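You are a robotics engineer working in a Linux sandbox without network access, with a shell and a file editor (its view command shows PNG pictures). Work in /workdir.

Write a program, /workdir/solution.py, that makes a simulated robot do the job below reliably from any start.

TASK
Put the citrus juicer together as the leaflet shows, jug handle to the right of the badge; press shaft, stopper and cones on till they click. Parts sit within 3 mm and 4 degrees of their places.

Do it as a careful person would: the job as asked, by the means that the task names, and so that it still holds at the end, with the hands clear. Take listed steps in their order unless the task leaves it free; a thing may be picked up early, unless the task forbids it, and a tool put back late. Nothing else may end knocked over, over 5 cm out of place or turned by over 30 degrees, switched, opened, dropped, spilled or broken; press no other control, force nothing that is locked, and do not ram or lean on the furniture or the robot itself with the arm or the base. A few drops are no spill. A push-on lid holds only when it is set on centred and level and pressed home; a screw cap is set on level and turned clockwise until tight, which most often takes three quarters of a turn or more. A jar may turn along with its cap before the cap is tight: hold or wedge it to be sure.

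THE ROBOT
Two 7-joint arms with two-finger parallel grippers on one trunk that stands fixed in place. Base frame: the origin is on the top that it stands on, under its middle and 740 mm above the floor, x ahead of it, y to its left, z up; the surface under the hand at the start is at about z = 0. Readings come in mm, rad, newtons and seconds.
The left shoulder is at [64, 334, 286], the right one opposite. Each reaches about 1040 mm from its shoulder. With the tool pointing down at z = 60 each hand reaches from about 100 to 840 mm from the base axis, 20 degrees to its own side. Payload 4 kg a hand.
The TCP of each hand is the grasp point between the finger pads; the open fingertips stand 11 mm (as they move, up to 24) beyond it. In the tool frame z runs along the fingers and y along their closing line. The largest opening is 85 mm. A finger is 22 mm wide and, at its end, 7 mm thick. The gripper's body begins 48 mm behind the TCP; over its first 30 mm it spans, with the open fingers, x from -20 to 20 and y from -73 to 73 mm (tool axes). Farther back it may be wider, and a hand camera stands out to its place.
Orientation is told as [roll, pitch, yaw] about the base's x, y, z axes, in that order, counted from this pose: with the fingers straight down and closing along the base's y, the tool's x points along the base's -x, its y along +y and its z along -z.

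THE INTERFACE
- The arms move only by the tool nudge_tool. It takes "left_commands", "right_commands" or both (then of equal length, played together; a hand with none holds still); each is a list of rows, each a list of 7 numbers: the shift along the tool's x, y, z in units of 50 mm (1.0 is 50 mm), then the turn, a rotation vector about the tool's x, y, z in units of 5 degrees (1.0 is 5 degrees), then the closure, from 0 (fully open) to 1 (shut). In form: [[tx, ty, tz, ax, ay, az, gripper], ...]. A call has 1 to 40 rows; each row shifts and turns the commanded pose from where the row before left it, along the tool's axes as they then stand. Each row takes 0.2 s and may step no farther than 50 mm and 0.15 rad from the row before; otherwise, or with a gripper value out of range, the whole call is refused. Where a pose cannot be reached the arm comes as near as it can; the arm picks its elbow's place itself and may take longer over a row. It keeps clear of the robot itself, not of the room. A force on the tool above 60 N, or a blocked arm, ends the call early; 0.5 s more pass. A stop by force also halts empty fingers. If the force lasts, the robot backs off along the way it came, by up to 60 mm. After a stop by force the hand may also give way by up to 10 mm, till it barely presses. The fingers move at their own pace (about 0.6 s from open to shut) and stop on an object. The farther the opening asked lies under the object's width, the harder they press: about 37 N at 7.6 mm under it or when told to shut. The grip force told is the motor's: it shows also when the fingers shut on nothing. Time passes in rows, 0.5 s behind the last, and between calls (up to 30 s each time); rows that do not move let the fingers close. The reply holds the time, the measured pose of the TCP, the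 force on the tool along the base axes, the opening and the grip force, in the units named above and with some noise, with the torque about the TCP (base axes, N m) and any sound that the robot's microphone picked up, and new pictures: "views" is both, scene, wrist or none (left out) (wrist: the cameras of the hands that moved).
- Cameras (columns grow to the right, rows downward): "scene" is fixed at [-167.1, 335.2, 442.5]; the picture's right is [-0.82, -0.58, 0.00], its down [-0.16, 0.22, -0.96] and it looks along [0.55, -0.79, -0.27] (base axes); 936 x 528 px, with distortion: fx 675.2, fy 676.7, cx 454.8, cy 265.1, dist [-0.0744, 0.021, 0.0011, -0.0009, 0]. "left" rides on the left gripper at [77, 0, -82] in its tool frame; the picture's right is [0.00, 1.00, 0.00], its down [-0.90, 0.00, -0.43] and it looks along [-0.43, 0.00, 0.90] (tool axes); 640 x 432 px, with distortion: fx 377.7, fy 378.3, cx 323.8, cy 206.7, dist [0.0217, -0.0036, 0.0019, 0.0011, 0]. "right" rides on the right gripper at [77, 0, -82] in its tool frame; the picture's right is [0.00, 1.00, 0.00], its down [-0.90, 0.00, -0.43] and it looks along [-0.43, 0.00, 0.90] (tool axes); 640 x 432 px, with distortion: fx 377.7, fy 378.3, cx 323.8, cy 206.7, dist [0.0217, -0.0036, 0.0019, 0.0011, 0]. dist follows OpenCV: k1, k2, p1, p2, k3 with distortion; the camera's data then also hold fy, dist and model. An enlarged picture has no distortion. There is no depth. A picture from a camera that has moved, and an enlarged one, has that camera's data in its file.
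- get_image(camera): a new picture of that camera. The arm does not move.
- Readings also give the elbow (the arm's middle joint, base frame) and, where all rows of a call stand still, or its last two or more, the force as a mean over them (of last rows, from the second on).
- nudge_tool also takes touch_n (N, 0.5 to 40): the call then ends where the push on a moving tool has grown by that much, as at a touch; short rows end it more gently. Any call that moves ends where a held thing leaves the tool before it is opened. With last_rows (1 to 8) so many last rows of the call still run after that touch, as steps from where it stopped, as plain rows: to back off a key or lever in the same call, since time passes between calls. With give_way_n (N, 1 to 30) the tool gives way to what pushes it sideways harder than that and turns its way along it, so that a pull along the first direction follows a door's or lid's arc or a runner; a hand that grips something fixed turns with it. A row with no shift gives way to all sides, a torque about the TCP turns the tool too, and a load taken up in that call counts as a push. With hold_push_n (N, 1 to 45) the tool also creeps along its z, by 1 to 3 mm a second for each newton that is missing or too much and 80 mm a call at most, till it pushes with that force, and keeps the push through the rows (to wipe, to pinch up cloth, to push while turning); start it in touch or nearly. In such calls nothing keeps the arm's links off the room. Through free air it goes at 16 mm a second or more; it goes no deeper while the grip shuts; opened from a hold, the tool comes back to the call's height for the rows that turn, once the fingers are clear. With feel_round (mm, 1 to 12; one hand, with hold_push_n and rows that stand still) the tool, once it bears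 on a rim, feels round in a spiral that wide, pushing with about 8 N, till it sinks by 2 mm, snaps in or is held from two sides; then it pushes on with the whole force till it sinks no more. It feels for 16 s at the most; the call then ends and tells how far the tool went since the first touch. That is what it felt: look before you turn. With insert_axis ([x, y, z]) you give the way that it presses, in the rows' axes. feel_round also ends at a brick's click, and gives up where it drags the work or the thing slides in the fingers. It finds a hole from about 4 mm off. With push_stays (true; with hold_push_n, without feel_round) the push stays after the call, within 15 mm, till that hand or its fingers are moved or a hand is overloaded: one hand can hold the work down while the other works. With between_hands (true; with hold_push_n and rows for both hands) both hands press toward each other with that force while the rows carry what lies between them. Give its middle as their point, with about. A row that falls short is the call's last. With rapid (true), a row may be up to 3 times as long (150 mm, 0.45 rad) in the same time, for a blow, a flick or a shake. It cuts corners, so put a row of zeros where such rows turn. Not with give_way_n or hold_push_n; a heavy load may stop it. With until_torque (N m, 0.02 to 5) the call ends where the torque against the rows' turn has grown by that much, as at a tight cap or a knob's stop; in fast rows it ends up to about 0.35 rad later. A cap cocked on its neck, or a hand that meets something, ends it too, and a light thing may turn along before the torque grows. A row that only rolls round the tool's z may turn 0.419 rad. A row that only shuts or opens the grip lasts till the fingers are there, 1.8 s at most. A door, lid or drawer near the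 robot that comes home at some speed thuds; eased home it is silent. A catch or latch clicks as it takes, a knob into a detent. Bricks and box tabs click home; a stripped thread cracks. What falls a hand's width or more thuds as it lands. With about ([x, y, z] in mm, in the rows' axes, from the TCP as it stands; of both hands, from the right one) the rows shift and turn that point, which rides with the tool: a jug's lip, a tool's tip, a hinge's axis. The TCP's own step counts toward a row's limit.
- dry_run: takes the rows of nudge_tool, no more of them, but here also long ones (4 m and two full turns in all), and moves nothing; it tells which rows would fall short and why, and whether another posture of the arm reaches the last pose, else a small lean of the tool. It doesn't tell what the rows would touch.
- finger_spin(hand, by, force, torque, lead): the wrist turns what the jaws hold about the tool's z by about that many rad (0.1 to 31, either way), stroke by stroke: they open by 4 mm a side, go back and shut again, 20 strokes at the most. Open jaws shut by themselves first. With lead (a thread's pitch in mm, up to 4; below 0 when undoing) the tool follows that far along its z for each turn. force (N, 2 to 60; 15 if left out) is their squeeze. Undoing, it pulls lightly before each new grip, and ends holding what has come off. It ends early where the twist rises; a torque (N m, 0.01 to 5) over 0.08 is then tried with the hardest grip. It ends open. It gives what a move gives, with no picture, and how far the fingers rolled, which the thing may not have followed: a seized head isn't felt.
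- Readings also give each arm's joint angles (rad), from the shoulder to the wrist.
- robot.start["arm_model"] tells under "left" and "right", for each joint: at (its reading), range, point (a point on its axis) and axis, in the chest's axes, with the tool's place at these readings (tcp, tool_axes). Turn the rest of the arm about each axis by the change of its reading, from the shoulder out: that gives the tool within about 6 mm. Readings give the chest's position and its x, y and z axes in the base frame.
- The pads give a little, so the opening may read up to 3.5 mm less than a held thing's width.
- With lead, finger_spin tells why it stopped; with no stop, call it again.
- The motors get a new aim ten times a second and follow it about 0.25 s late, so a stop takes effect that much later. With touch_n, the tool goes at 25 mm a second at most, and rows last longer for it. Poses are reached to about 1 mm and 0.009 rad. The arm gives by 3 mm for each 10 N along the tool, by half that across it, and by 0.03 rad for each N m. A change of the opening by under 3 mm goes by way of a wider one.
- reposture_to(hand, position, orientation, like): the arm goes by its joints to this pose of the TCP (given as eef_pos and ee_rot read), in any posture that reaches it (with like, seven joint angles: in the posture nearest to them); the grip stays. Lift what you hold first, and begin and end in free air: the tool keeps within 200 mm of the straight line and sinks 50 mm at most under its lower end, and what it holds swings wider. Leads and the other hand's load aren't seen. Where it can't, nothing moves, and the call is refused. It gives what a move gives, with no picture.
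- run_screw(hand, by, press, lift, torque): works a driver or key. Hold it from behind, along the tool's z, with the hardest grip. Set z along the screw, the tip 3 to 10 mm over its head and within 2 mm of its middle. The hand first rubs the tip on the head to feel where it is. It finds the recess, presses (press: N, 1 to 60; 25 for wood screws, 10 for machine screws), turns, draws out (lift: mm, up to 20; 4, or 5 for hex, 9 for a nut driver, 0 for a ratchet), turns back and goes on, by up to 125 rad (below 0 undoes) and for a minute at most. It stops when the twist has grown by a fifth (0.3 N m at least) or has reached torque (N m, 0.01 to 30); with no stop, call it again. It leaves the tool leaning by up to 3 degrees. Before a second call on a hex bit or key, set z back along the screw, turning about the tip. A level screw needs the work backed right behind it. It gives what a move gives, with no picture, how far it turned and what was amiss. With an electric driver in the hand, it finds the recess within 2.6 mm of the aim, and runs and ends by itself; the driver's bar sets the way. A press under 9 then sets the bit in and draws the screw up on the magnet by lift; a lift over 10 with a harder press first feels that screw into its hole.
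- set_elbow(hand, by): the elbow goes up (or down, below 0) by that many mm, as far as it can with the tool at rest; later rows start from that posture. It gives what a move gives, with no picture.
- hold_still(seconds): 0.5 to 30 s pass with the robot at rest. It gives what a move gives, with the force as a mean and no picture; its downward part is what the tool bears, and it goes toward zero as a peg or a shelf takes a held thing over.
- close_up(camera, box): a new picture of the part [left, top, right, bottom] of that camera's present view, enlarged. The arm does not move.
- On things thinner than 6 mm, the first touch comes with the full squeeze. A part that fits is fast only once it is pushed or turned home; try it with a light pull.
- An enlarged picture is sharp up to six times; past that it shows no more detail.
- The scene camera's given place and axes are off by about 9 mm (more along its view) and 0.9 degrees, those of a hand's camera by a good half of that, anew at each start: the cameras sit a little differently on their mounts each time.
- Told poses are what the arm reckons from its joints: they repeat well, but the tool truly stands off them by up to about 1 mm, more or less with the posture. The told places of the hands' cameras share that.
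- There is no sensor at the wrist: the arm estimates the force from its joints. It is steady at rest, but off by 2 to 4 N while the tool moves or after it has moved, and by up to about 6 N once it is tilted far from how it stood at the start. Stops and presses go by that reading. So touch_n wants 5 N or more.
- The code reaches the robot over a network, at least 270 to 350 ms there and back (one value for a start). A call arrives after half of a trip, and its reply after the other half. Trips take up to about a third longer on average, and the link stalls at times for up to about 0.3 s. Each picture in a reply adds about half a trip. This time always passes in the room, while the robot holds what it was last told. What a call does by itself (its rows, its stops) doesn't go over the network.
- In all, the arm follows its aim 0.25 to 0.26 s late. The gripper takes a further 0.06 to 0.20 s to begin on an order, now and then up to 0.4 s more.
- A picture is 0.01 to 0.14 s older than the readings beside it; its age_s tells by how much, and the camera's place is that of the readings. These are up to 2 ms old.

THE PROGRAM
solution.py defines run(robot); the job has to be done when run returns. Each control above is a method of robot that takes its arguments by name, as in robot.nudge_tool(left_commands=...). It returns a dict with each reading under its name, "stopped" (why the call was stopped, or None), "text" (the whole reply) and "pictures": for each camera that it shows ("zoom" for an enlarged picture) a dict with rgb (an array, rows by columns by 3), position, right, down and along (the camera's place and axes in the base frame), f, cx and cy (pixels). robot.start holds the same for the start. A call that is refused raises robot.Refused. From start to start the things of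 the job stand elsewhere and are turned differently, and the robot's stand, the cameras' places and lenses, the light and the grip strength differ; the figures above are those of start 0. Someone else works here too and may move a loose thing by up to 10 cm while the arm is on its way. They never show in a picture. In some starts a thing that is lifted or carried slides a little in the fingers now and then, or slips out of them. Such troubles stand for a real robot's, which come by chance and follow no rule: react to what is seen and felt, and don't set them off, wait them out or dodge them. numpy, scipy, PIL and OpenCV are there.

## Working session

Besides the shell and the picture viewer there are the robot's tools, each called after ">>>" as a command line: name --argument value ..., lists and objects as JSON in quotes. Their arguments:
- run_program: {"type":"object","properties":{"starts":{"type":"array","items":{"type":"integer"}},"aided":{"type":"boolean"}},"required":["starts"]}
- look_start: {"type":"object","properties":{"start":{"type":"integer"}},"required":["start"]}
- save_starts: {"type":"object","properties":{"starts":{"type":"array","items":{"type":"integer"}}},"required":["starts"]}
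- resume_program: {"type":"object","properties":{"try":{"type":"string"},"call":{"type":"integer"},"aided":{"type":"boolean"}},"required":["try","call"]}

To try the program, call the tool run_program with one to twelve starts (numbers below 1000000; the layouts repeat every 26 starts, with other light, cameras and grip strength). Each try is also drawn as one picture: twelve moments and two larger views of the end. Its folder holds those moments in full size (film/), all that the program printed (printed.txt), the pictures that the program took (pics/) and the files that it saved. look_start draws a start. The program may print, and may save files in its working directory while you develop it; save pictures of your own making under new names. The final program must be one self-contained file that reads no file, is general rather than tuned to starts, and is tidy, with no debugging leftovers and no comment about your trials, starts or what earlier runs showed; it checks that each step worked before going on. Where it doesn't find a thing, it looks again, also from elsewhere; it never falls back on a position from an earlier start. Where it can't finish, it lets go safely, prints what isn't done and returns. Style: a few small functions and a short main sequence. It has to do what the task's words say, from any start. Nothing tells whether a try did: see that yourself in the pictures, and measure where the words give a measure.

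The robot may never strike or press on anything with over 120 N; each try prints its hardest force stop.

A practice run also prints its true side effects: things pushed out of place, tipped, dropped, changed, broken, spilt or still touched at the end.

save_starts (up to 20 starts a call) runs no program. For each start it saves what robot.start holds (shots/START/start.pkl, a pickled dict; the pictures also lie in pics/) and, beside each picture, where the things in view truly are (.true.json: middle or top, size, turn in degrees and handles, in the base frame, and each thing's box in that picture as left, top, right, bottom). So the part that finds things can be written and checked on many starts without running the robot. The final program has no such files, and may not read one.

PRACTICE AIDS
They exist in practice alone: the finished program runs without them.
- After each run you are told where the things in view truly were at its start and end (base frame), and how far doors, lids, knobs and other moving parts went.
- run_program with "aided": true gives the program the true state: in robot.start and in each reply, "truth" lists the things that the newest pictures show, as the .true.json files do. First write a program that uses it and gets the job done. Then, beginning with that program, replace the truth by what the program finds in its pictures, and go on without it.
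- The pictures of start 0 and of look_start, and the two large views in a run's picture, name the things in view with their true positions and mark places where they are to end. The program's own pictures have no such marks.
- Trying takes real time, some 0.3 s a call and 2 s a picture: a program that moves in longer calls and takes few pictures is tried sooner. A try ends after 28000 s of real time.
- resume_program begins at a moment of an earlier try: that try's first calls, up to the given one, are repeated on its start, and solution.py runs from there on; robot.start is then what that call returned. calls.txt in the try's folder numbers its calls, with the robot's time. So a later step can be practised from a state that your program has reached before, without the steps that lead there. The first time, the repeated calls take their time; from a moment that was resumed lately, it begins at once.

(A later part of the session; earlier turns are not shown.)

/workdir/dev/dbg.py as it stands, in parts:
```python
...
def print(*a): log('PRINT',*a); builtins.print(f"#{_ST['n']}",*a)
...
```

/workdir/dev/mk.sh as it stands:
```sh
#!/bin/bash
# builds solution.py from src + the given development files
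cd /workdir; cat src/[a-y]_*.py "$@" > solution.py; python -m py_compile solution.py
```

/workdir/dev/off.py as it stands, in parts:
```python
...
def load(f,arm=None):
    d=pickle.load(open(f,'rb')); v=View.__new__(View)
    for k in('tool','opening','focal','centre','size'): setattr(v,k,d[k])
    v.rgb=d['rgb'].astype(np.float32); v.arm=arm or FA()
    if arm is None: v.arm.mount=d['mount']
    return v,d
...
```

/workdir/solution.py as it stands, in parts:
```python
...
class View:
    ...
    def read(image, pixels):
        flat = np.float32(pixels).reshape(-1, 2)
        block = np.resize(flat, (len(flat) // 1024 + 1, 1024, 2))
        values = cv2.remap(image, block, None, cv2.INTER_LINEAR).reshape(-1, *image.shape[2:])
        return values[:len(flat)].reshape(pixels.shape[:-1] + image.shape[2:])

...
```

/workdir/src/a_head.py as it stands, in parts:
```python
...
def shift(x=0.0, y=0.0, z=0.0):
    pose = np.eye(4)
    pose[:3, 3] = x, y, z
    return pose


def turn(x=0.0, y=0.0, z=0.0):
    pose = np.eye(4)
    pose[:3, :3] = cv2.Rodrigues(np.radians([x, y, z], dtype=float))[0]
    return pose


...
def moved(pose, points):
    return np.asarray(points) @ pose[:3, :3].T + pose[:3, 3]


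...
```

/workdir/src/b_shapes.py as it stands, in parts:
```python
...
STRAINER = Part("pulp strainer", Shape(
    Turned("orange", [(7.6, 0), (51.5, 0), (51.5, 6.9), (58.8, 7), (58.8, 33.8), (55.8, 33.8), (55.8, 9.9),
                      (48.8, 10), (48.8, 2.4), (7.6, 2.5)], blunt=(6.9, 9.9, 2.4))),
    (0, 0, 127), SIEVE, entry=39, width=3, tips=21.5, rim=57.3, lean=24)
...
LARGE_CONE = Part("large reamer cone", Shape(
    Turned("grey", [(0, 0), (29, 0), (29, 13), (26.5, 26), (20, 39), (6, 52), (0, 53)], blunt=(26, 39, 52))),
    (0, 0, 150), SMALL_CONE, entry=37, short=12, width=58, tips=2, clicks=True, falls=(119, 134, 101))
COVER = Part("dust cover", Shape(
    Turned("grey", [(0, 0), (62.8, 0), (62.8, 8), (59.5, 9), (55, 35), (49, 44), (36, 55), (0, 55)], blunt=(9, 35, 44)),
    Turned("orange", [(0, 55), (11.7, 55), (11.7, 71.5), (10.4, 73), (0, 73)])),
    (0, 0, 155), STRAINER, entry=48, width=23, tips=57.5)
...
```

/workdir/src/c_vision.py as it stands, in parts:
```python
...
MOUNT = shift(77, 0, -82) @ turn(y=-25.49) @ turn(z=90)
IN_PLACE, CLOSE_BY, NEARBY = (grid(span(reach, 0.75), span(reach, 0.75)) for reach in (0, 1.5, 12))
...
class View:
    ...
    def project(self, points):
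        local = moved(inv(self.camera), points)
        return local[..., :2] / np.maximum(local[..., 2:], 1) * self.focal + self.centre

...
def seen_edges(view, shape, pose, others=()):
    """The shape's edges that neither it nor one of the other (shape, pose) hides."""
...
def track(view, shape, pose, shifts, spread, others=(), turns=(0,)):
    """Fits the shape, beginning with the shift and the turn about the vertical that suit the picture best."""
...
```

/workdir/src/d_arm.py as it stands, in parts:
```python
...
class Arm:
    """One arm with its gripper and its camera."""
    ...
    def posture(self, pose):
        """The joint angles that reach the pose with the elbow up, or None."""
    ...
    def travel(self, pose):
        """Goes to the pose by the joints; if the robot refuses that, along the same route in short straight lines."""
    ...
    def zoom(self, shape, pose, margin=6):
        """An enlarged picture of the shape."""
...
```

>>> run_program --starts '[212,213,214,215,216,217,218,219,220,221,222,223]'

```text
start 212: the program ran to its end; ended at 799 s after 386 calls; force stops 0; side effects: none; picture: runs/075_start212/film.png
truly, at the start (base frame, mm): juicer base middle [337.0, -177.0, 35.0], turned 87.0 degrees; juice jug middle [262.0, -430.0, 35.0], turned -109.0 degrees; fine juice sieve middle [145.0, 58.0, 14.0], turned -83.0 degrees; pulp strainer middle [365.0, 82.0, 17.0], turned -92.0 degrees; pulp wiper middle [460.0, -58.0, 8.0], turned -179.0 degrees; dust cover middle [458.0, -391.0, 37.0], turned -91.0 degrees; drive shaft middle [456.0, 187.0, 52.0], turned 38.0 degrees; spout stopper middle [303.0, -16.0, 11.0], turned 144.0 degrees; small reamer cone middle [343.0, 203.0, 20.0], turned -54.0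 degrees; large reamer cone middle [351.0, -633.0, 27.0], turned -152.0 degrees; juicer leaflet middle [629.0, -160.0, 133.0], turned -90.0 degrees; press spindle middle [325.0, 335.0, 31.0], turned -90.0 degrees; spindle holder middle [325.0, 335.0, 15.0], turned -90.0 degrees; wooden leg middle [300.0, 420.0, 30.0], turned -90.0 degrees; wooden leg middle [300.0, 480.0, 30.0], turned -90.0 degrees; thumb nut middle [235.0, 415.0, 7.0], turned -90.0 degrees
truly, at the end (base frame, mm): juicer base middle [337.0, -177.0, 35.0], turned 87.0 degrees; juice jug middle [337.0, -171.0, 97.0], turned 87.0 degrees; fine juice sieve middle [336.0, -177.0, 133.0], turned -85.0 degrees; pulp strainer middle [336.0, -177.0, 144.0], turned -95.0 degrees; pulp wiper middle [338.0, -177.0, 138.0], turned -94.0 degrees; dust cover middle [335.0, -177.0, 191.0], turned -34.0 degrees; drive shaft middle [337.0, -177.0, 114.0], turned 21.0 degrees; spout stopper middle [332.0, -254.0, 127.0], turned 156.0 degrees; small reamer cone middle [337.0, -177.0, 167.0], turned -52.0 degrees; large reamer cone middle [337.0, -177.0, 177.0], turned 130.0 degrees; wooden leg middle [300.0, 540.0, 30.0], turned -90.0 degrees; wooden leg middle [300.0, 480.0, 30.0], turned -90.0 degrees; pasta press base middle [320.0, 670.0, 48.0], turned -90.0 degrees; thumb nut middle [235.0, 480.0, 7.0], turned -90.0 degrees

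start 213: the program ran to its end; ended at 905 s after 426 calls; force stops 0; side effects: none; picture: runs/075_start213/film.png
truly, at the start (base frame, mm): juicer base middle [268.0, -689.0, 35.0], turned -95.0 degrees; juice jug middle [154.0, -948.0, 35.0], turned 109.0 degrees; fine juice sieve middle [297.0, -517.0, 14.0], turned -96.0 degrees; pulp strainer middle [466.0, -409.0, 17.0], turned -133.0 degrees; pulp wiper middle [494.0, -684.0, 8.0], turned -87.0 degrees; dust cover middle [399.0, -910.0, 37.0], turned -117.0 degrees; drive shaft middle [410.0, -608.0, 52.0], turned 169.0 degrees; spout stopper middle [387.0, -790.0, 11.0], turned 156.0 degrees; small reamer cone middle [209.0, -394.0, 20.0], turned 117.0 degrees; large reamer cone middle [301.0, -1166.0, 27.0], turned -69.0 degrees; three-armed plate middle [427.0, -115.0, 9.0], turned -90.0 degrees; wooden leg middle [300.0, -60.0, 30.0], turned -90.0 degrees; wooden leg middle [300.0, -120.0, 30.0], turned -90.0 degrees; pasta press leaflet middle [629.0, 70.0, 133.0], turned -90.0 degrees; wooden leg middle [300.0, -180.0, 30.0], turned -90.0 degrees; press spindle middle [325.0, -265.0, 31.0], turned -90.0 degrees
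truly, at the end (base frame, mm): juicer base middle [268.0, -689.0, 35.0], turned -95.0 degrees; juice jug middle [267.0, -694.0, 97.0], turned -95.0 degrees; fine juice sieve middle [269.0, -688.0, 133.0], turned -27.0 degrees; pulp strainer middle [269.0, -688.0, 144.0], turned 116.0 degrees; pulp wiper middle [268.0, -689.0, 138.0], turned -95.0 degrees; dust cover middle [268.0, -690.0, 191.0], turned -62.0 degrees; drive shaft middle [268.0, -689.0, 114.0], turned 163.0 degrees; spout stopper middle [275.0, -612.0, 127.0], turned 148.0 degrees; small reamer cone middle [268.0, -689.0, 167.0], turned 80.0 degrees; large reamer cone middle [268.0, -689.0, 177.0], turned -15.0 degrees
Setback: the pulp strainer is not where it was
Setback: the hand has met something or lost its load

start 214: the program ran to its end; ended at 798 s after 370 calls; force stops 0; side effects: none; picture: runs/075_start214/film.png
truly, at the start (base frame, mm): juicer base middle [316.0, -367.0, 35.0], turned -87.0 degrees; juice jug middle [261.0, -555.0, 35.0], turned 12.0 degrees; fine juice sieve middle [181.0, -137.0, 14.0], turned 94.0 degrees; pulp strainer middle [397.0, -146.0, 17.0], turned -53.0 degrees; pulp wiper middle [448.0, -371.0, 8.0], turned -103.0 degrees; dust cover middle [451.0, -570.0, 37.0], turned -83.0 degrees; drive shaft middle [436.0, -456.0, 52.0], turned -78.0 degrees; spout stopper middle [525.0, -740.0, 11.0], turned 143.0 degrees; small reamer cone middle [313.0, 5.0, 20.0], turned 170.0 degrees; large reamer cone middle [232.0, -754.0, 27.0], turned -55.0 degrees; juicer leaflet middle [634.0, -356.0, 133.0], turned -89.0 degrees; press spindle middle [325.0, 135.0, 31.0], turned -90.0 degrees; spindle holder middle [325.0, 135.0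, 15.0], turned -90.0 degrees
truly, at the end (base frame, mm): juicer base middle [316.0, -367.0, 35.0], turned -87.0 degrees; juice jug middle [317.0, -372.0, 97.0], turned -87.0 degrees; fine juice sieve middle [317.0, -367.0, 133.0], turned -115.0 degrees; pulp strainer middle [317.0, -366.0, 144.0], turned -112.0 degrees; pulp wiper middle [316.0, -366.0, 138.0], turned 93.0 degrees; dust cover middle [318.0, -366.0, 191.0], turned -35.0 degrees; drive shaft middle [316.0, -367.0, 114.0], turned -47.0 degrees; spout stopper middle [313.0, -289.0, 127.0], turned -108.0 degrees; small reamer cone middle [316.0, -367.0, 167.0], turned 144.0 degrees; large reamer cone middle [316.0, -367.0, 177.0], turned 36.0 degrees

start 215: the program ran to its end; ended at 912 s after 414 calls; force stops 0; side effects: none; picture: runs/075_start215/film.png
truly, at the start (base frame, mm): juicer base middle [232.0, -242.0, 35.0], turned -48.0 degrees; juice jug middle [339.0, -403.0, 35.0], turned -44.0 degrees; fine juice sieve middle [106.0, -137.0, 14.0], turned 131.0 degrees; pulp strainer middle [158.0, 96.0, 17.0], turned -19.0 degrees; pulp wiper middle [380.0, -156.0, 8.0], turned 56.0 degrees; dust cover middle [490.0, -267.0, 37.0], turned -48.0 degrees; drive shaft middle [165.0, -57.0, 52.0], turned 126.0 degrees; spout stopper middle [415.0, -513.0, 11.0], turned 167.0 degrees; small reamer cone middle [5.0, -214.0, 20.0], turned -143.0 degrees; large reamer cone middle [625.0, -449.0, 27.0], turned 155.0 degrees; juicer leaflet middle [500.0, -20.0, 133.0], turned -45.0 degrees
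truly, at the end (base frame, mm): juicer base middle [279.0, -243.0, 35.0], turned -47.0 degrees; juice jug middle [283.0, -247.0, 97.0], turned -46.0 degrees; fine juice sieve middle [279.0, -242.0, 133.0], turned -142.0 degrees; pulp strainer middle [279.0, -242.0, 144.0], turned -112.0 degrees; pulp wiper middle [278.0, -244.0, 138.0], turned -46.0 degrees; dust cover middle [279.0, -242.0, 191.0], turned -20.0 degrees; drive shaft middle [279.0, -243.0, 114.0], turned 138.0 degrees; spout stopper middle [225.0, -187.0, 127.0], turned -91.0 degrees; small reamer cone middle [279.0, -243.0, 167.0], turned -117.0 degrees; large reamer cone middle [279.0, -243.0, 177.0], turned 168.0 degrees; juicer leaflet middle [500.0, -20.0, 133.0], turned -45.0 degrees
Setback: the camera's pictures do not agree

start 216: the program ran to its end; ended at 793 s after 390 calls; force stops 0; side effects: none; picture: runs/075_start216/film.png
truly, at the start (base frame, mm): juicer base middle [358.0, -379.0, 35.0], turned -73.0 degrees; juice jug middle [111.0, -525.0, 35.0], turned -64.0 degrees; fine juice sieve middle [200.0, -149.0, 14.0], turned 141.0 degrees; pulp strainer middle [390.0, -183.0, 17.0], turned -115.0 degrees; pulp wiper middle [483.0, -391.0, 8.0], turned -96.0 degrees; dust cover middle [628.0, -638.0, 37.0], turned 164.0 degrees; drive shaft middle [225.0, -346.0, 52.0], turned -126.0 degrees; spout stopper middle [495.0, -542.0, 11.0], turned -84.0 degrees; small reamer cone middle [473.0, -37.0, 20.0], turned -158.0 degrees; large reamer cone middle [472.0, -746.0, 27.0], turned 177.0 degrees; press spindle middle [325.0, 135.0, 31.0], turned -90.0 degrees; juicer leaflet middle [625.0, -270.0, 133.0], turned -91.0 degrees; spindle holder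 middle [325.0, 135.0, 15.0], turned -90.0 degrees
truly, at the end (base frame, mm): juicer base middle [358.0, -379.0, 35.0], turned -73.0 degrees; juice jug middle [360.0, -385.0, 97.0], turned -73.0 degrees; fine juice sieve middle [359.0, -378.0, 133.0], turned 10.0 degrees; pulp strainer middle [359.0, -378.0, 144.0], turned 173.0 degrees; pulp wiper middle [359.0, -378.0, 138.0], turned 107.0 degrees; dust cover middle [360.0, -377.0, 191.0], turned -134.0 degrees; drive shaft middle [358.0, -379.0, 114.0], turned -138.0 degrees; spout stopper middle [336.0, -305.0, 127.0], turned -36.0 degrees; small reamer cone middle [358.0, -379.0, 167.0], turned -172.0 degrees; large reamer cone middle [358.0, -379.0, 177.0], turned -105.0 degrees

start 217: the program ran to its end; ended at 813 s after 388 calls; force stops 0; side effects: none; picture: runs/075_start217/film.png
truly, at the start (base frame, mm): juicer base middle [279.0, -189.0, 35.0], turned -46.0 degrees; juice jug middle [317.0, -447.0, 35.0], turned -126.0 degrees; fine juice sieve middle [126.0, -92.0, 14.0], turned -71.0 degrees; pulp strainer middle [214.0, 60.0, 17.0], turned -37.0 degrees; pulp wiper middle [342.0, -40.0, 8.0], turned 70.0 degrees; dust cover middle [463.0, -251.0, 37.0], turned -63.0 degrees; drive shaft middle [227.0, 223.0, 52.0], turned 140.0 degrees; spout stopper middle [424.0, -89.0, 11.0], turned -130.0 degrees; small reamer cone middle [98.0, 173.0, 20.0], turned 0.0 degrees; large reamer cone middle [580.0, -478.0, 27.0], turned -30.0 degrees; juicer leaflet middle [452.0, 85.0, 133.0], turned -45.0 degrees
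truly, at the end (base frame, mm): juicer base middle [279.0, -189.0, 35.0], turned -46.0 degrees; juice jug middle [284.0, -193.0, 97.0], turned -46.0 degrees; fine juice sieve middle [280.0, -188.0, 133.0], turned 93.0 degrees; pulp strainer middle [280.0, -188.0, 144.0], turned -102.0 degrees; pulp wiper middle [279.0, -189.0, 138.0], turned -47.0 degrees; dust cover middle [280.0, -188.0, 191.0], turned -36.0 degrees; drive shaft middle [279.0, -189.0, 114.0], turned 126.0 degrees; spout stopper middle [227.0, -133.0, 127.0], turned -45.0 degrees; small reamer cone middle [279.0, -189.0, 167.0], turned -17.0 degrees; large reamer cone middle [279.0, -189.0, 177.0], turned 58.0 degrees; juicer leaflet middle [452.0, 85.0, 133.0], turned -45.0 degrees
Setback: the dust cover is not where it was

start 218: the program ran to its end; ended at 1004 s after 481 calls; force stops 0; side effects: none; picture: runs/075_start218/film.png
truly, at the start (base frame, mm): juicer base middle [285.0, 79.0, 35.0], turned -69.0 degrees; juice jug middle [176.0, -135.0, 35.0], turned -177.0 degrees; fine juice sieve middle [208.0, 339.0, 14.0], turned 107.0 degrees; pulp strainer middle [457.0, 248.0, 17.0], turned -85.0 degrees; pulp wiper middle [444.0, -9.0, 8.0], turned -1.0 degrees; dust cover middle [425.0, -193.0, 37.0], turned -99.0 degrees; drive shaft middle [436.0, 115.0, 52.0], turned 95.0 degrees; spout stopper middle [438.0, 48.0, 11.0], turned -58.0 degrees; small reamer cone middle [367.0, 386.0, 20.0], turned -153.0 degrees; large reamer cone middle [338.0, -325.0, 27.0], turned -92.0 degrees; press spindle middle [325.0, 535.0, 31.0], turned -90.0 degrees; spindle holder middle [325.0, 535.0, 15.0], turned -90.0 degrees; three-armed plate middle [427.0,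 685.0, 9.0], turned -90.0 degrees; wooden leg middle [300.0, 620.0, 30.0], turned -90.0 degrees; juicer leaflet middle [638.0, 68.0, 133.0], turned -91.0 degrees; wooden leg middle [300.0, 680.0, 30.0], turned -90.0 degrees
truly, at the end (base frame, mm): juicer base middle [285.0, 79.0, 35.0], turned -69.0 degrees; juice jug middle [287.0, 74.0, 97.0], turned -69.0 degrees; fine juice sieve middle [284.0, 79.0, 133.0], turned 97.0 degrees; pulp strainer middle [284.0, 79.0, 144.0], turned -33.0 degrees; pulp wiper middle [285.0, 80.0, 138.0], turned 112.0 degrees; dust cover middle [284.0, 79.0, 191.0], turned -20.0 degrees; drive shaft middle [285.0, 79.0, 114.0], turned 126.0 degrees; spout stopper middle [257.0, 151.0, 127.0], turned 30.0 degrees; small reamer cone middle [285.0, 79.0, 167.0], turned 138.0 degrees; large reamer cone middle [285.0, 79.0, 177.0], turned -73.0 degrees; wooden leg middle [300.0, 620.0, 30.0], turned -90.0 degrees; wooden leg middle [300.0, 680.0, 30.0], turned -90.0 degrees; press spindle middle [325.0, 535.0, 31.0], turned -90.0 degrees; thumb nut middle [235.0, 615.0, 7.0], turned -90.0 degrees; thumb nut middle [235.0, 680.0, 7.0], turned -90.0 degrees; wooden leg middle [300.0, 740.0, 30.0], turned -90.0 degrees
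Setback: the hand has met something or lost its load
Setback: the spout stopper is not where it was

start 219: the program ran to its end; ended at 747 s after 358 calls; force stops 0; side effects: none; picture: runs/075_start219/film.png
truly, at the start (base frame, mm): juicer base middle [309.0, -164.0, 35.0], turned -89.0 degrees; juice jug middle [322.0, -566.0, 35.0], turned -7.0 degrees; fine juice sieve middle [181.0, 12.0, 14.0], turned 52.0 degrees; pulp strainer middle [442.0, 56.0, 17.0], turned -108.0 degrees; pulp wiper middle [488.0, -214.0, 8.0], turned 107.0 degrees; dust cover middle [305.0, -391.0, 37.0], turned 151.0 degrees; drive shaft middle [330.0, 115.0, 52.0], turned 8.0 degrees; spout stopper middle [463.0, -385.0, 11.0], turned 68.0 degrees; small reamer cone middle [406.0, 195.0, 20.0], turned 41.0 degrees; large reamer cone middle [560.0, -489.0, 27.0], turned 9.0 degrees; press spindle middle [325.0, 335.0, 31.0], turned -90.0 degrees; juicer leaflet middle [630.0, -175.0, 133.0], turned -90.0 degrees; spindle holder middle [325.0, 335.0, 15.0], turned -90.0 degrees; wooden leg middle [300.0, 420.0, 30.0], turned -90.0 degrees
truly, at the end (base frame, mm): juicer base middle [309.0, -164.0, 35.0], turned -89.0 degrees; juice jug middle [309.0, -169.0, 97.0], turned -89.0 degrees; fine juice sieve middle [310.0, -163.0, 133.0], turned -7.0 degrees; pulp strainer middle [310.0, -163.0, 144.0], turned -137.0 degrees; pulp wiper middle [309.0, -164.0, 138.0], turned 91.0 degrees; dust cover middle [310.0, -162.0, 191.0], turned -133.0 degrees; drive shaft middle [309.0, -164.0, 114.0], turned 37.0 degrees; spout stopper middle [308.0, -86.0, 127.0], turned 128.0 degrees; small reamer cone middle [309.0, -164.0, 167.0], turned 72.0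 degrees; large reamer cone middle [309.0, -164.0, 177.0], turned 99.0 degrees

start 220: the program ran to its end; ended at 797 s after 377 calls; force stops 0; side effects: none; picture: runs/075_start220/film.png
truly, at the start (base frame, mm): juicer base middle [207.0, -546.0, 35.0], turned -176.0 degrees; juice jug middle [210.0, -804.0, 35.0], turned 52.0 degrees; fine juice sieve middle [290.0, -374.0, 14.0], turned 5.0 degrees; pulp strainer middle [446.0, -333.0, 17.0], turned -82.0 degrees; pulp wiper middle [455.0, -500.0, 8.0], turned -105.0 degrees; dust cover middle [423.0, -784.0, 37.0], turned -112.0 degrees; drive shaft middle [341.0, -624.0, 52.0], turned 148.0 degrees; spout stopper middle [474.0, -655.0, 11.0], turned 10.0 degrees; small reamer cone middle [277.0, -241.0, 20.0], turned -140.0 degrees; juicer leaflet middle [634.0, -569.0, 133.0], turned -90.0 degrees; press spindle middle [325.0, -65.0, 31.0], turned -90.0 degrees; wooden leg middle [300.0, 20.0, 30.0], turned -90.0 degrees; spindle holder middle [325.0, -65.0, 15.0], turned -90.0 degrees; three-armed plate middle [427.0, 85.0, 9.0], turned -90.0 degrees; wooden leg middle [300.0, 80.0, 30.0], turned -90.0 degrees
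truly, at the end (base frame, mm): juicer base middle [207.0, -546.0, 35.0], turned -176.0 degrees; juice jug middle [201.0, -546.0, 97.0], turned -176.0 degrees; fine juice sieve middle [207.0, -546.0, 133.0], turned -8.0 degrees; pulp strainer middle [207.0, -546.0, 144.0], turned -95.0 degrees; pulp wiper middle [207.0, -546.0, 138.0], turned -176.0 degrees; dust cover middle [207.0, -546.0, 191.0], turned -154.0 degrees; drive shaft middle [207.0, -546.0, 114.0], turned 107.0 degrees; spout stopper middle [284.0, -541.0, 127.0], turned -18.0 degrees; small reamer cone middle [207.0, -546.0, 167.0], turned 146.0 degrees; large reamer cone middle [207.0, -546.0, 177.0], turned -42.0 degrees

start 221: the program ran to its end; ended at 793 s after 379 calls; force stops 0; side effects: none; picture: runs/075_start221/film.png
truly, at the start (base frame, mm): juicer base middle [272.0, 48.0, 35.0], turned -76.0 degrees; juice jug middle [201.0, -145.0, 35.0], turned 160.0 degrees; fine juice sieve middle [245.0, 269.0, 14.0], turned 105.0 degrees; pulp strainer middle [432.0, 271.0, 17.0], turned -85.0 degrees; pulp wiper middle [466.0, 60.0, 8.0], turned 52.0 degrees; dust cover middle [406.0, -222.0, 37.0], turned -78.0 degrees; drive shaft middle [412.0, 145.0, 52.0], turned 159.0 degrees; spout stopper middle [478.0, -25.0, 11.0], turned 144.0 degrees; small reamer cone middle [364.0, 401.0, 20.0], turned 67.0 degrees; large reamer cone middle [402.0, -385.0, 27.0], turned -166.0 degrees; juicer leaflet middle [629.0, 40.0, 133.0], turned -90.0 degrees; press spindle middle [325.0, 535.0, 31.0], turned -90.0 degrees; spindle holder middle [325.0, 535.0, 15.0], turned -90.0 degrees; wooden leg middle [300.0, 620.0, 30.0], turned -90.0 degrees; wooden leg middle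 [300.0, 680.0, 30.0], turned -90.0 degrees; three-armed plate middle [427.0, 685.0, 9.0], turned -90.0 degrees
truly, at the end (base frame, mm): juicer base middle [272.0, 48.0, 35.0], turned -76.0 degrees; juice jug middle [274.0, 42.0, 97.0], turned -76.0 degrees; fine juice sieve middle [273.0, 48.0, 133.0], turned -18.0 degrees; pulp strainer middle [272.0, 47.0, 144.0], turned -131.0 degrees; pulp wiper middle [272.0, 48.0, 138.0], turned 104.0 degrees; dust cover middle [273.0, 48.0, 191.0], turned -4.0 degrees; drive shaft middle [272.0, 48.0, 114.0], turned -157.0 degrees; spout stopper middle [255.0, 123.0, 127.0], turned 142.0 degrees; small reamer cone middle [272.0, 48.0, 167.0], turned 50.0 degrees; large reamer cone middle [272.0, 48.0, 177.0], turned -107.0 degrees; press spindle middle [325.0, 535.0, 31.0], turned -90.0 degrees; spindle holder middle [325.0, 535.0, 15.0], turned -90.0 degrees

start 222: the program ran to its end; ended at 918 s after 444 calls; force stops 0; side effects: none; picture: runs/075_start222/film.png
truly, at the start (base frame, mm): juicer base middle [278.0, -510.0, 35.0], turned 3.0 degrees; juice jug middle [108.0, -701.0, 35.0], turned 79.0 degrees; fine juice sieve middle [249.0, -117.0, 14.0], turned -95.0 degrees; pulp strainer middle [350.0, -317.0, 17.0], turned -174.0 degrees; pulp wiper middle [420.0, -472.0, 8.0], turned -165.0 degrees; dust cover middle [437.0, -631.0, 37.0], turned -93.0 degrees; drive shaft middle [463.0, -309.0, 52.0], turned -64.0 degrees; spout stopper middle [244.0, -384.0, 11.0], turned 167.0 degrees; small reamer cone middle [377.0, -138.0, 20.0], turned -33.0 degrees; large reamer cone middle [470.0, -752.0, 27.0], turned -87.0 degrees; juicer leaflet middle [633.0, -430.0, 133.0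], turned -90.0 degrees; press spindle middle [325.0, 35.0, 31.0], turned -90.0 degrees; spindle holder middle [325.0, 35.0, 15.0], turned -90.0 degrees; three-armed plate middle [427.0, 185.0, 9.0], turned -90.0 degrees
truly, at the end (base frame, mm): juicer base middle [278.0, -510.0, 35.0], turned 3.0 degrees; juice jug middle [284.0, -508.0, 97.0], turned 3.0 degrees; fine juice sieve middle [277.0, -508.0, 133.0], turned -132.0 degrees; pulp strainer middle [277.0, -509.0, 144.0], turned 174.0 degrees; pulp wiper middle [278.0, -509.0, 138.0], turned -177.0 degrees; dust cover middle [277.0, -509.0, 191.0], turned -60.0 degrees; drive shaft middle [278.0, -510.0, 114.0], turned -76.0 degrees; spout stopper middle [201.0, -512.0, 127.0], turned 93.0 degrees; small reamer cone middle [278.0, -510.0, 167.0], turned -29.0 degrees; large reamer cone middle [278.0, -510.0, 177.0], turned -25.0 degrees
Setback: the hand has met something or lost its load

start 223: the program ran to its end; ended at 877 s after 409 calls; force stops 0; side effects: none; picture: runs/075_start223/film.png
truly, at the start (base frame, mm): juicer base middle [313.0, 41.0, 35.0], turned -91.0 degrees; juice jug middle [192.0, -151.0, 35.0], turned -40.0 degrees; fine juice sieve middle [139.0, 184.0, 14.0], turned -158.0 degrees; pulp strainer middle [450.0, 197.0, 17.0], turned -82.0 degrees; pulp wiper middle [291.0, 174.0, 8.0], turned 38.0 degrees; dust cover middle [402.0, -118.0, 37.0], turned -84.0 degrees; drive shaft middle [434.0, 48.0, 52.0], turned -101.0 degrees; spout stopper middle [476.0, -241.0, 11.0], turned -80.0 degrees; small reamer cone middle [407.0, 339.0, 20.0], turned 135.0 degrees; large reamer cone middle [418.0, -308.0, 27.0], turned -161.0 degrees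; press spindle middle [325.0, 535.0, 31.0], turned -90.0 degrees; juicer leaflet middle [632.0, 32.0, 133.0], turned -90.0 degrees; spindle holder middle [325.0, 535.0, 15.0], turned -90.0 degrees; three-armed plate middle [427.0, 685.0, 9.0], turned -90.0 degrees
truly, at the end (base frame, mm): juicer base middle [313.0, 41.0, 35.0], turned -91.0 degrees; juice jug middle [313.0, 34.0, 97.0], turned -90.0 degrees; fine juice sieve middle [313.0, 41.0, 133.0], turned 170.0 degrees; pulp strainer middle [313.0, 41.0, 144.0], turned -53.0 degrees; pulp wiper middle [314.0, 41.0, 138.0], turned 90.0 degrees; dust cover middle [313.0, 41.0, 191.0], turned -55.0 degrees; drive shaft middle [313.0, 41.0, 114.0], turned -73.0 degrees; spout stopper middle [314.0, 117.0, 127.0], turned -21.0 degrees; small reamer cone middle [313.0, 41.0, 167.0], turned 43.0 degrees; large reamer cone middle [313.0, 41.0, 177.0], turned -151.0 degrees; press spindle middle [325.0, 535.0, 31.0], turned -90.0 degrees; thumb nut middle [235.0, 615.0, 7.0], turned -90.0 degrees; spindle holder middle [325.0, 535.0, 15.0], turned -90.0 degrees
Setback: the large reamer cone is not where it was
```

```bash
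cd /workdir; cp solution.py dev/final_075.py; cat dev/off.py | head -40; python - <<'E'
import re,glob,numpy as np,collections
np.set_printoptions(precision=2,suppress=True,linewidth=200)
R=collections.defaultdict(list)
def rot(a): a=np.radians(a); return np.array([[np.cos(a),-np.sin(a)],[np.sin(a),np.cos(a)]])
import pickle
for f in sorted(glob.glob('runs/06[456]_*/log.txt')):
    L=open(f).read().split('\n'); part=None; yaw={}; n={}
    for i,l in enumerate(L):
        s=l.strip()
        if s.startswith('> add_part'): part=s[11:]
        m=re.match(r'#(\d+) t\d+ nud . \[(.*?)\] \[(.*?)\]',s)
        if m and L[i-1].strip().startswith('> release'):
            a=np.array(m[3].split(),float); yaw[part]=a; n[part]=int(m[1])
    ps=sorted(glob.glob(f[:-7]+'v*.pkl'))
    if not ps: continue
    T=pickle.load(open(ps[-1],'rb'))['T']
    ax=np.mean([T[k]['centre'][:2] for k in('juicer base','drive shaft')],0)
    for p,on in (('fine juice sieve',None),('pulp strainer','fine juice sieve'),('dust cover','pulp strainer')):
        if p in yaw:
            c=np.array(T[p]['centre'][:2]); Ri=rot(-yaw[p][2])
            R[p].append(np.r_[Ri@(c-ax),Ri@(c-T[on]['centre'][:2]) if on else (0,0),yaw[p][1]])
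for p,v in R.items():
    v=np.array(v); print(p,len(v),'mean',v.mean(0),'sd',v.std(0),'|d|',np.sort(np.hypot(v[:,0],v[:,1]))[-8:])
E
```

```text
import glob,pickle,time,sys,os
for _f in sorted(glob.glob('/workdir/src/[a-y]_*.py')): exec(compile(open(_f).read(),_f,'exec'))
np.set_printoptions(suppress=True,precision=2,linewidth=200)
class FA:
    def __init__(s): s.mount=MOUNT
def mkview(p,L,h,arm=None):
    a=arm or FA(); T=np.eye(4); T[:3,:3]=Rotation.from_euler('xyz',L[h+'_ee_rot']).as_matrix(); T=shift(*L[h+'_eef_pos'])@T@DOWN
    a.pose=T;a.opening=L[h+'_width']; return View(p,a)
def survey(f):
    out,T=pickle.load(open(f,'rb')); A={'left':FA(),'right':FA()}
    return [mkview(p,L,h,A[h]) for h,p,L in out],T
def draw(v,items,im=None,k=2,others=()):
    if im is None: im=cv2.resize(np.uint8(np.clip(v.rgb[...,::-1]*1.15,0,255)),None,fx=k,fy=k)
    for sh,pose in items:
        pts,_=seen_edges(v,sh,pose,others)
        for u in v.project(moved(pose,pts)): cv2.circle(im,tuple(np.int32((u*k+(k-1)/2)*16).tolist()),20,(255,0,255),-1,16,4)
    return im
def load(f,arm=None):
    d=pickle.load(open(f,'rb')); v=View.__new__(View)
    for k in('tool','opening','focal','centre','size'): setattr(v,k,d[k])
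    v.rgb=d['rgb'].astype(np.float32); v.arm=arm or FA()
    if arm is None: v.arm.mount=d['mount']
    return v,d
_m=np.load('/workdir/dev/m1.npy'); MT1=MOUNT@shift(*_m[:3])@turn(*np.degrees(_m[3:]/200))
def old(f):
    p=pickle.load(open(f,'rb')); a=FA(); a.mount=MT1
    return mkview(p,p['last'],'right',a),p
def vload(run,n,arm=None):
    d=pickle.load(open(f'{run}/v{n:03d}.pkl','rb')); v=View.__new__(View); v.n=n; v.T=d['T']
    for k in('tool','opening','focal','centre','size'): setattr(v,k,d[k])
    v.rgb=cv2.imread(f'{run}/v{n:03d}.png')[...,::-1].astype(np.float32); v.arm=arm or FA()
    if arm is None: v.arm.mount=d['mount']
    return v
def fits(run):
    f=open(f'{run}/fits.pkl','rb'); out=[]
    while True:
        try: out.append(pickle.load(f))
        except EOFError: return out
PARTS={p.name:p for p in [BASE]+STEPS}
fine juice sieve 24 mean [ 0.5 -0.5  0.   0.   0. ] sd [0.59 0.41 0.   0.   0.18] |d| [1.   1.   1.   1.   1.41 1.41 1.5  2.  ]
pulp strainer 24 mean [ 0.37 -0.28 -0.06  0.03  0.05] sd [0.84 0.65 0.55 0.56 0.16] |d| [1.   1.41 1.41 1.41 1.41 2.24 2.24 2.24]
dust cover 24 mean [0.57 0.09 0.26 0.06 0.51] sd [0.98 0.74 0.42 0.5  2.46] |d| [1.41 2.   2.   2.   2.   2.24 2.24 2.24]
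```

```bash
cd /workdir; cat > /tmp/x.py <<'E'
def run(robot):
    robot.start['pictures']={c:robot.get_image(camera=c)['pictures'][c] for c in('left','right')}
    arm=Arm(robot,'right'); c=np.array([358.,-379,0])
    n=0
    for yaw in range(0,360,30):
        pose=shift(c[0],c[1],430)@turn(z=yaw)@turn(x=180)@inv(MOUNT)
        if arm.posture(pose) is None or n>2 or abs(arm.posture(pose)[4])>0.5: continue
        n+=1; arm.travel(pose)
        r=robot.close_up(camera='right',box=[164,46,484,366]); p=r['pictures']['zoom']
        for t in r['truth']:
            if t['name'] in('dust cover','large reamer cone','small reamer cone','pulp strainer','fine juice sieve','juicer base'):
                b=np.array(t['box'] if not isinstance(t['box'],dict) else list(t['box'].values())[0],float); u=(b[:2]+b[2:])/2
                ray=np.array(p['along'])+(u[0]-p['cx'])/p['f']*np.array(p['right'])+(u[1]-p['cy'])/p['f']*np.array(p['down'])
                z={'dust cover':228,'large reamer cone':203,'small reamer cone':187,'pulp strainer':161,'fine juice sieve':146,'juicer base':70}[t['name']]
                print(t['name'],b,(np.array(p['position'])+ray*(z-p['position'][2])/ray[2]-c)[:2].round(2))
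E
dev/mk.sh /tmp/x.py; python - <<'E'
import pickle,glob
T=pickle.load(open(sorted(glob.glob('/workdir/runs/066_start135/v*.pkl'))[-1],'rb'))['T']; print(T['dust cover'])
E
```

```text
{'name': 'dust cover', 'centre': [269.0, -690.0, 191.0], 'size': [126.0, 126.0, 73.0], 'yaw': -107.0, 'tilt': 0, 'foot_top_z': [154.0, 227.0]}
```

```bash
cd /workdir; cat > /tmp/x.py <<'E'
def run(robot):
    robot.start['pictures']={c:robot.get_image(camera=c)['pictures'][c] for c in('left','right')}
    arm=Arm(robot,'right'); c=np.array([358.,-379,0])
    n=0
    for yaw in range(0,360,30):
        pose=shift(c[0],c[1],430)@turn(z=yaw)@turn(x=180)@inv(MOUNT)
        if arm.posture(pose) is None or n>2 or abs(arm.posture(pose)[4])>0.5: continue
        n+=1; arm.travel(pose)
        v=arm.zoom(COVER.shape,shift(*c)@shift(z=154),12)
        im=np.uint8(v.rgb[...,::-1]).copy(); out={}
        for p in (LARGE_CONE,STRAINER,COVER):
            f,a=track(v,p.shape,shift(*c)@shift(*p.seat),NEARBY,(2,2,3,0,0,0)); out[p]=f
            print(p.name,f[:3,3].round(2),round(a,2))
            for u in v.project(moved(f,seen_edges(v,p.shape,f)[0])): cv2.circle(im,tuple(np.int32(u).tolist()),1,(255,0,255) if p is COVER else (0,255,0),-1)
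        print('cover - cone',(out[COVER]-out[LARGE_CONE])[:2,3].round(2),norm((out[COVER]-out[LARGE_CONE])[:2,3]).round(2))
        cv2.imwrite(f'top{n}.png',im)
E
dev/mk.sh /tmp/x.py
```

```text
(no output)
```

>>> resume_program --try "075_start216" --call 390 --aided true

```text
start 216: the program ran to its end; ended at 822 s after 8 calls; force stops 0; side effects: none; picture: runs/076_start216/film.png
truly, at the start (base frame, mm): juicer base middle [358.0, -379.0, 35.0], turned -73.0 degrees; juice jug middle [111.0, -525.0, 35.0], turned -64.0 degrees; fine juice sieve middle [200.0, -149.0, 14.0], turned 141.0 degrees; pulp strainer middle [390.0, -183.0, 17.0], turned -115.0 degrees; pulp wiper middle [483.0, -391.0, 8.0], turned -96.0 degrees; dust cover middle [628.0, -638.0, 37.0], turned 164.0 degrees; drive shaft middle [225.0, -346.0, 52.0], turned -126.0 degrees; spout stopper middle [495.0, -542.0, 11.0], turned -84.0 degrees; small reamer cone middle [473.0, -37.0, 20.0], turned -158.0 degrees; large reamer cone middle [472.0, -746.0, 27.0], turned 177.0 degrees; press spindle middle [325.0, 135.0, 31.0], turned -90.0 degrees; juicer leaflet middle [625.0, -270.0, 133.0], turned -91.0 degrees; spindle holder middle [325.0, 135.0, 15.0], turned -90.0 degrees
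truly, at the end (base frame, mm): juicer base middle [358.0, -379.0, 35.0], turned -73.0 degrees; juice jug middle [360.0, -385.0, 97.0], turned -73.0 degrees; fine juice sieve middle [359.0, -378.0, 133.0], turned 10.0 degrees; pulp strainer middle [359.0, -378.0, 144.0], turned 173.0 degrees; pulp wiper middle [359.0, -378.0, 138.0], turned 107.0 degrees; dust cover middle [360.0, -377.0, 191.0], turned -134.0 degrees; drive shaft middle [358.0, -379.0, 114.0], turned -138.0 degrees; spout stopper middle [336.0, -305.0, 127.0], turned -36.0 degrees; small reamer cone middle [358.0, -379.0, 167.0], turned -172.0 degrees; large reamer cone middle [358.0, -379.0, 177.0], turned -105.0 degrees; juicer leaflet middle [625.0, -270.0, 133.0], turned -91.0 degrees; pasta dish middle [280.0, 640.0, 13.0], turned -90.0 degrees
large reamer cone [ 360.31 -374.73  147.53] 0.71
pulp strainer [ 360.73 -369.53  129.21] 0.27
dust cover [ 361.61 -372.93  152.2 ] 0.57
cover - cone [1.3 1.8] 2.22
large reamer cone [ 357.96 -374.09  147.81] 0.71
pulp strainer [ 358.65 -368.69  129.14] 0.27
dust cover [ 359.22 -372.89  149.5 ] 0.67
cover - cone [1.26 1.21] 1.74
large reamer cone [ 352.91 -378.58  147.78] 0.69
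pulp strainer [ 352.14 -373.82  129.17] 0.27
dust cover [ 354.69 -377.14  149.25] 0.66
cover - cone [1.79 1.44] 2.29
```

```bash
cd /workdir; dev/mk.sh; cmp solution.py dev/final_075.py && echo same
```

```text
same
```

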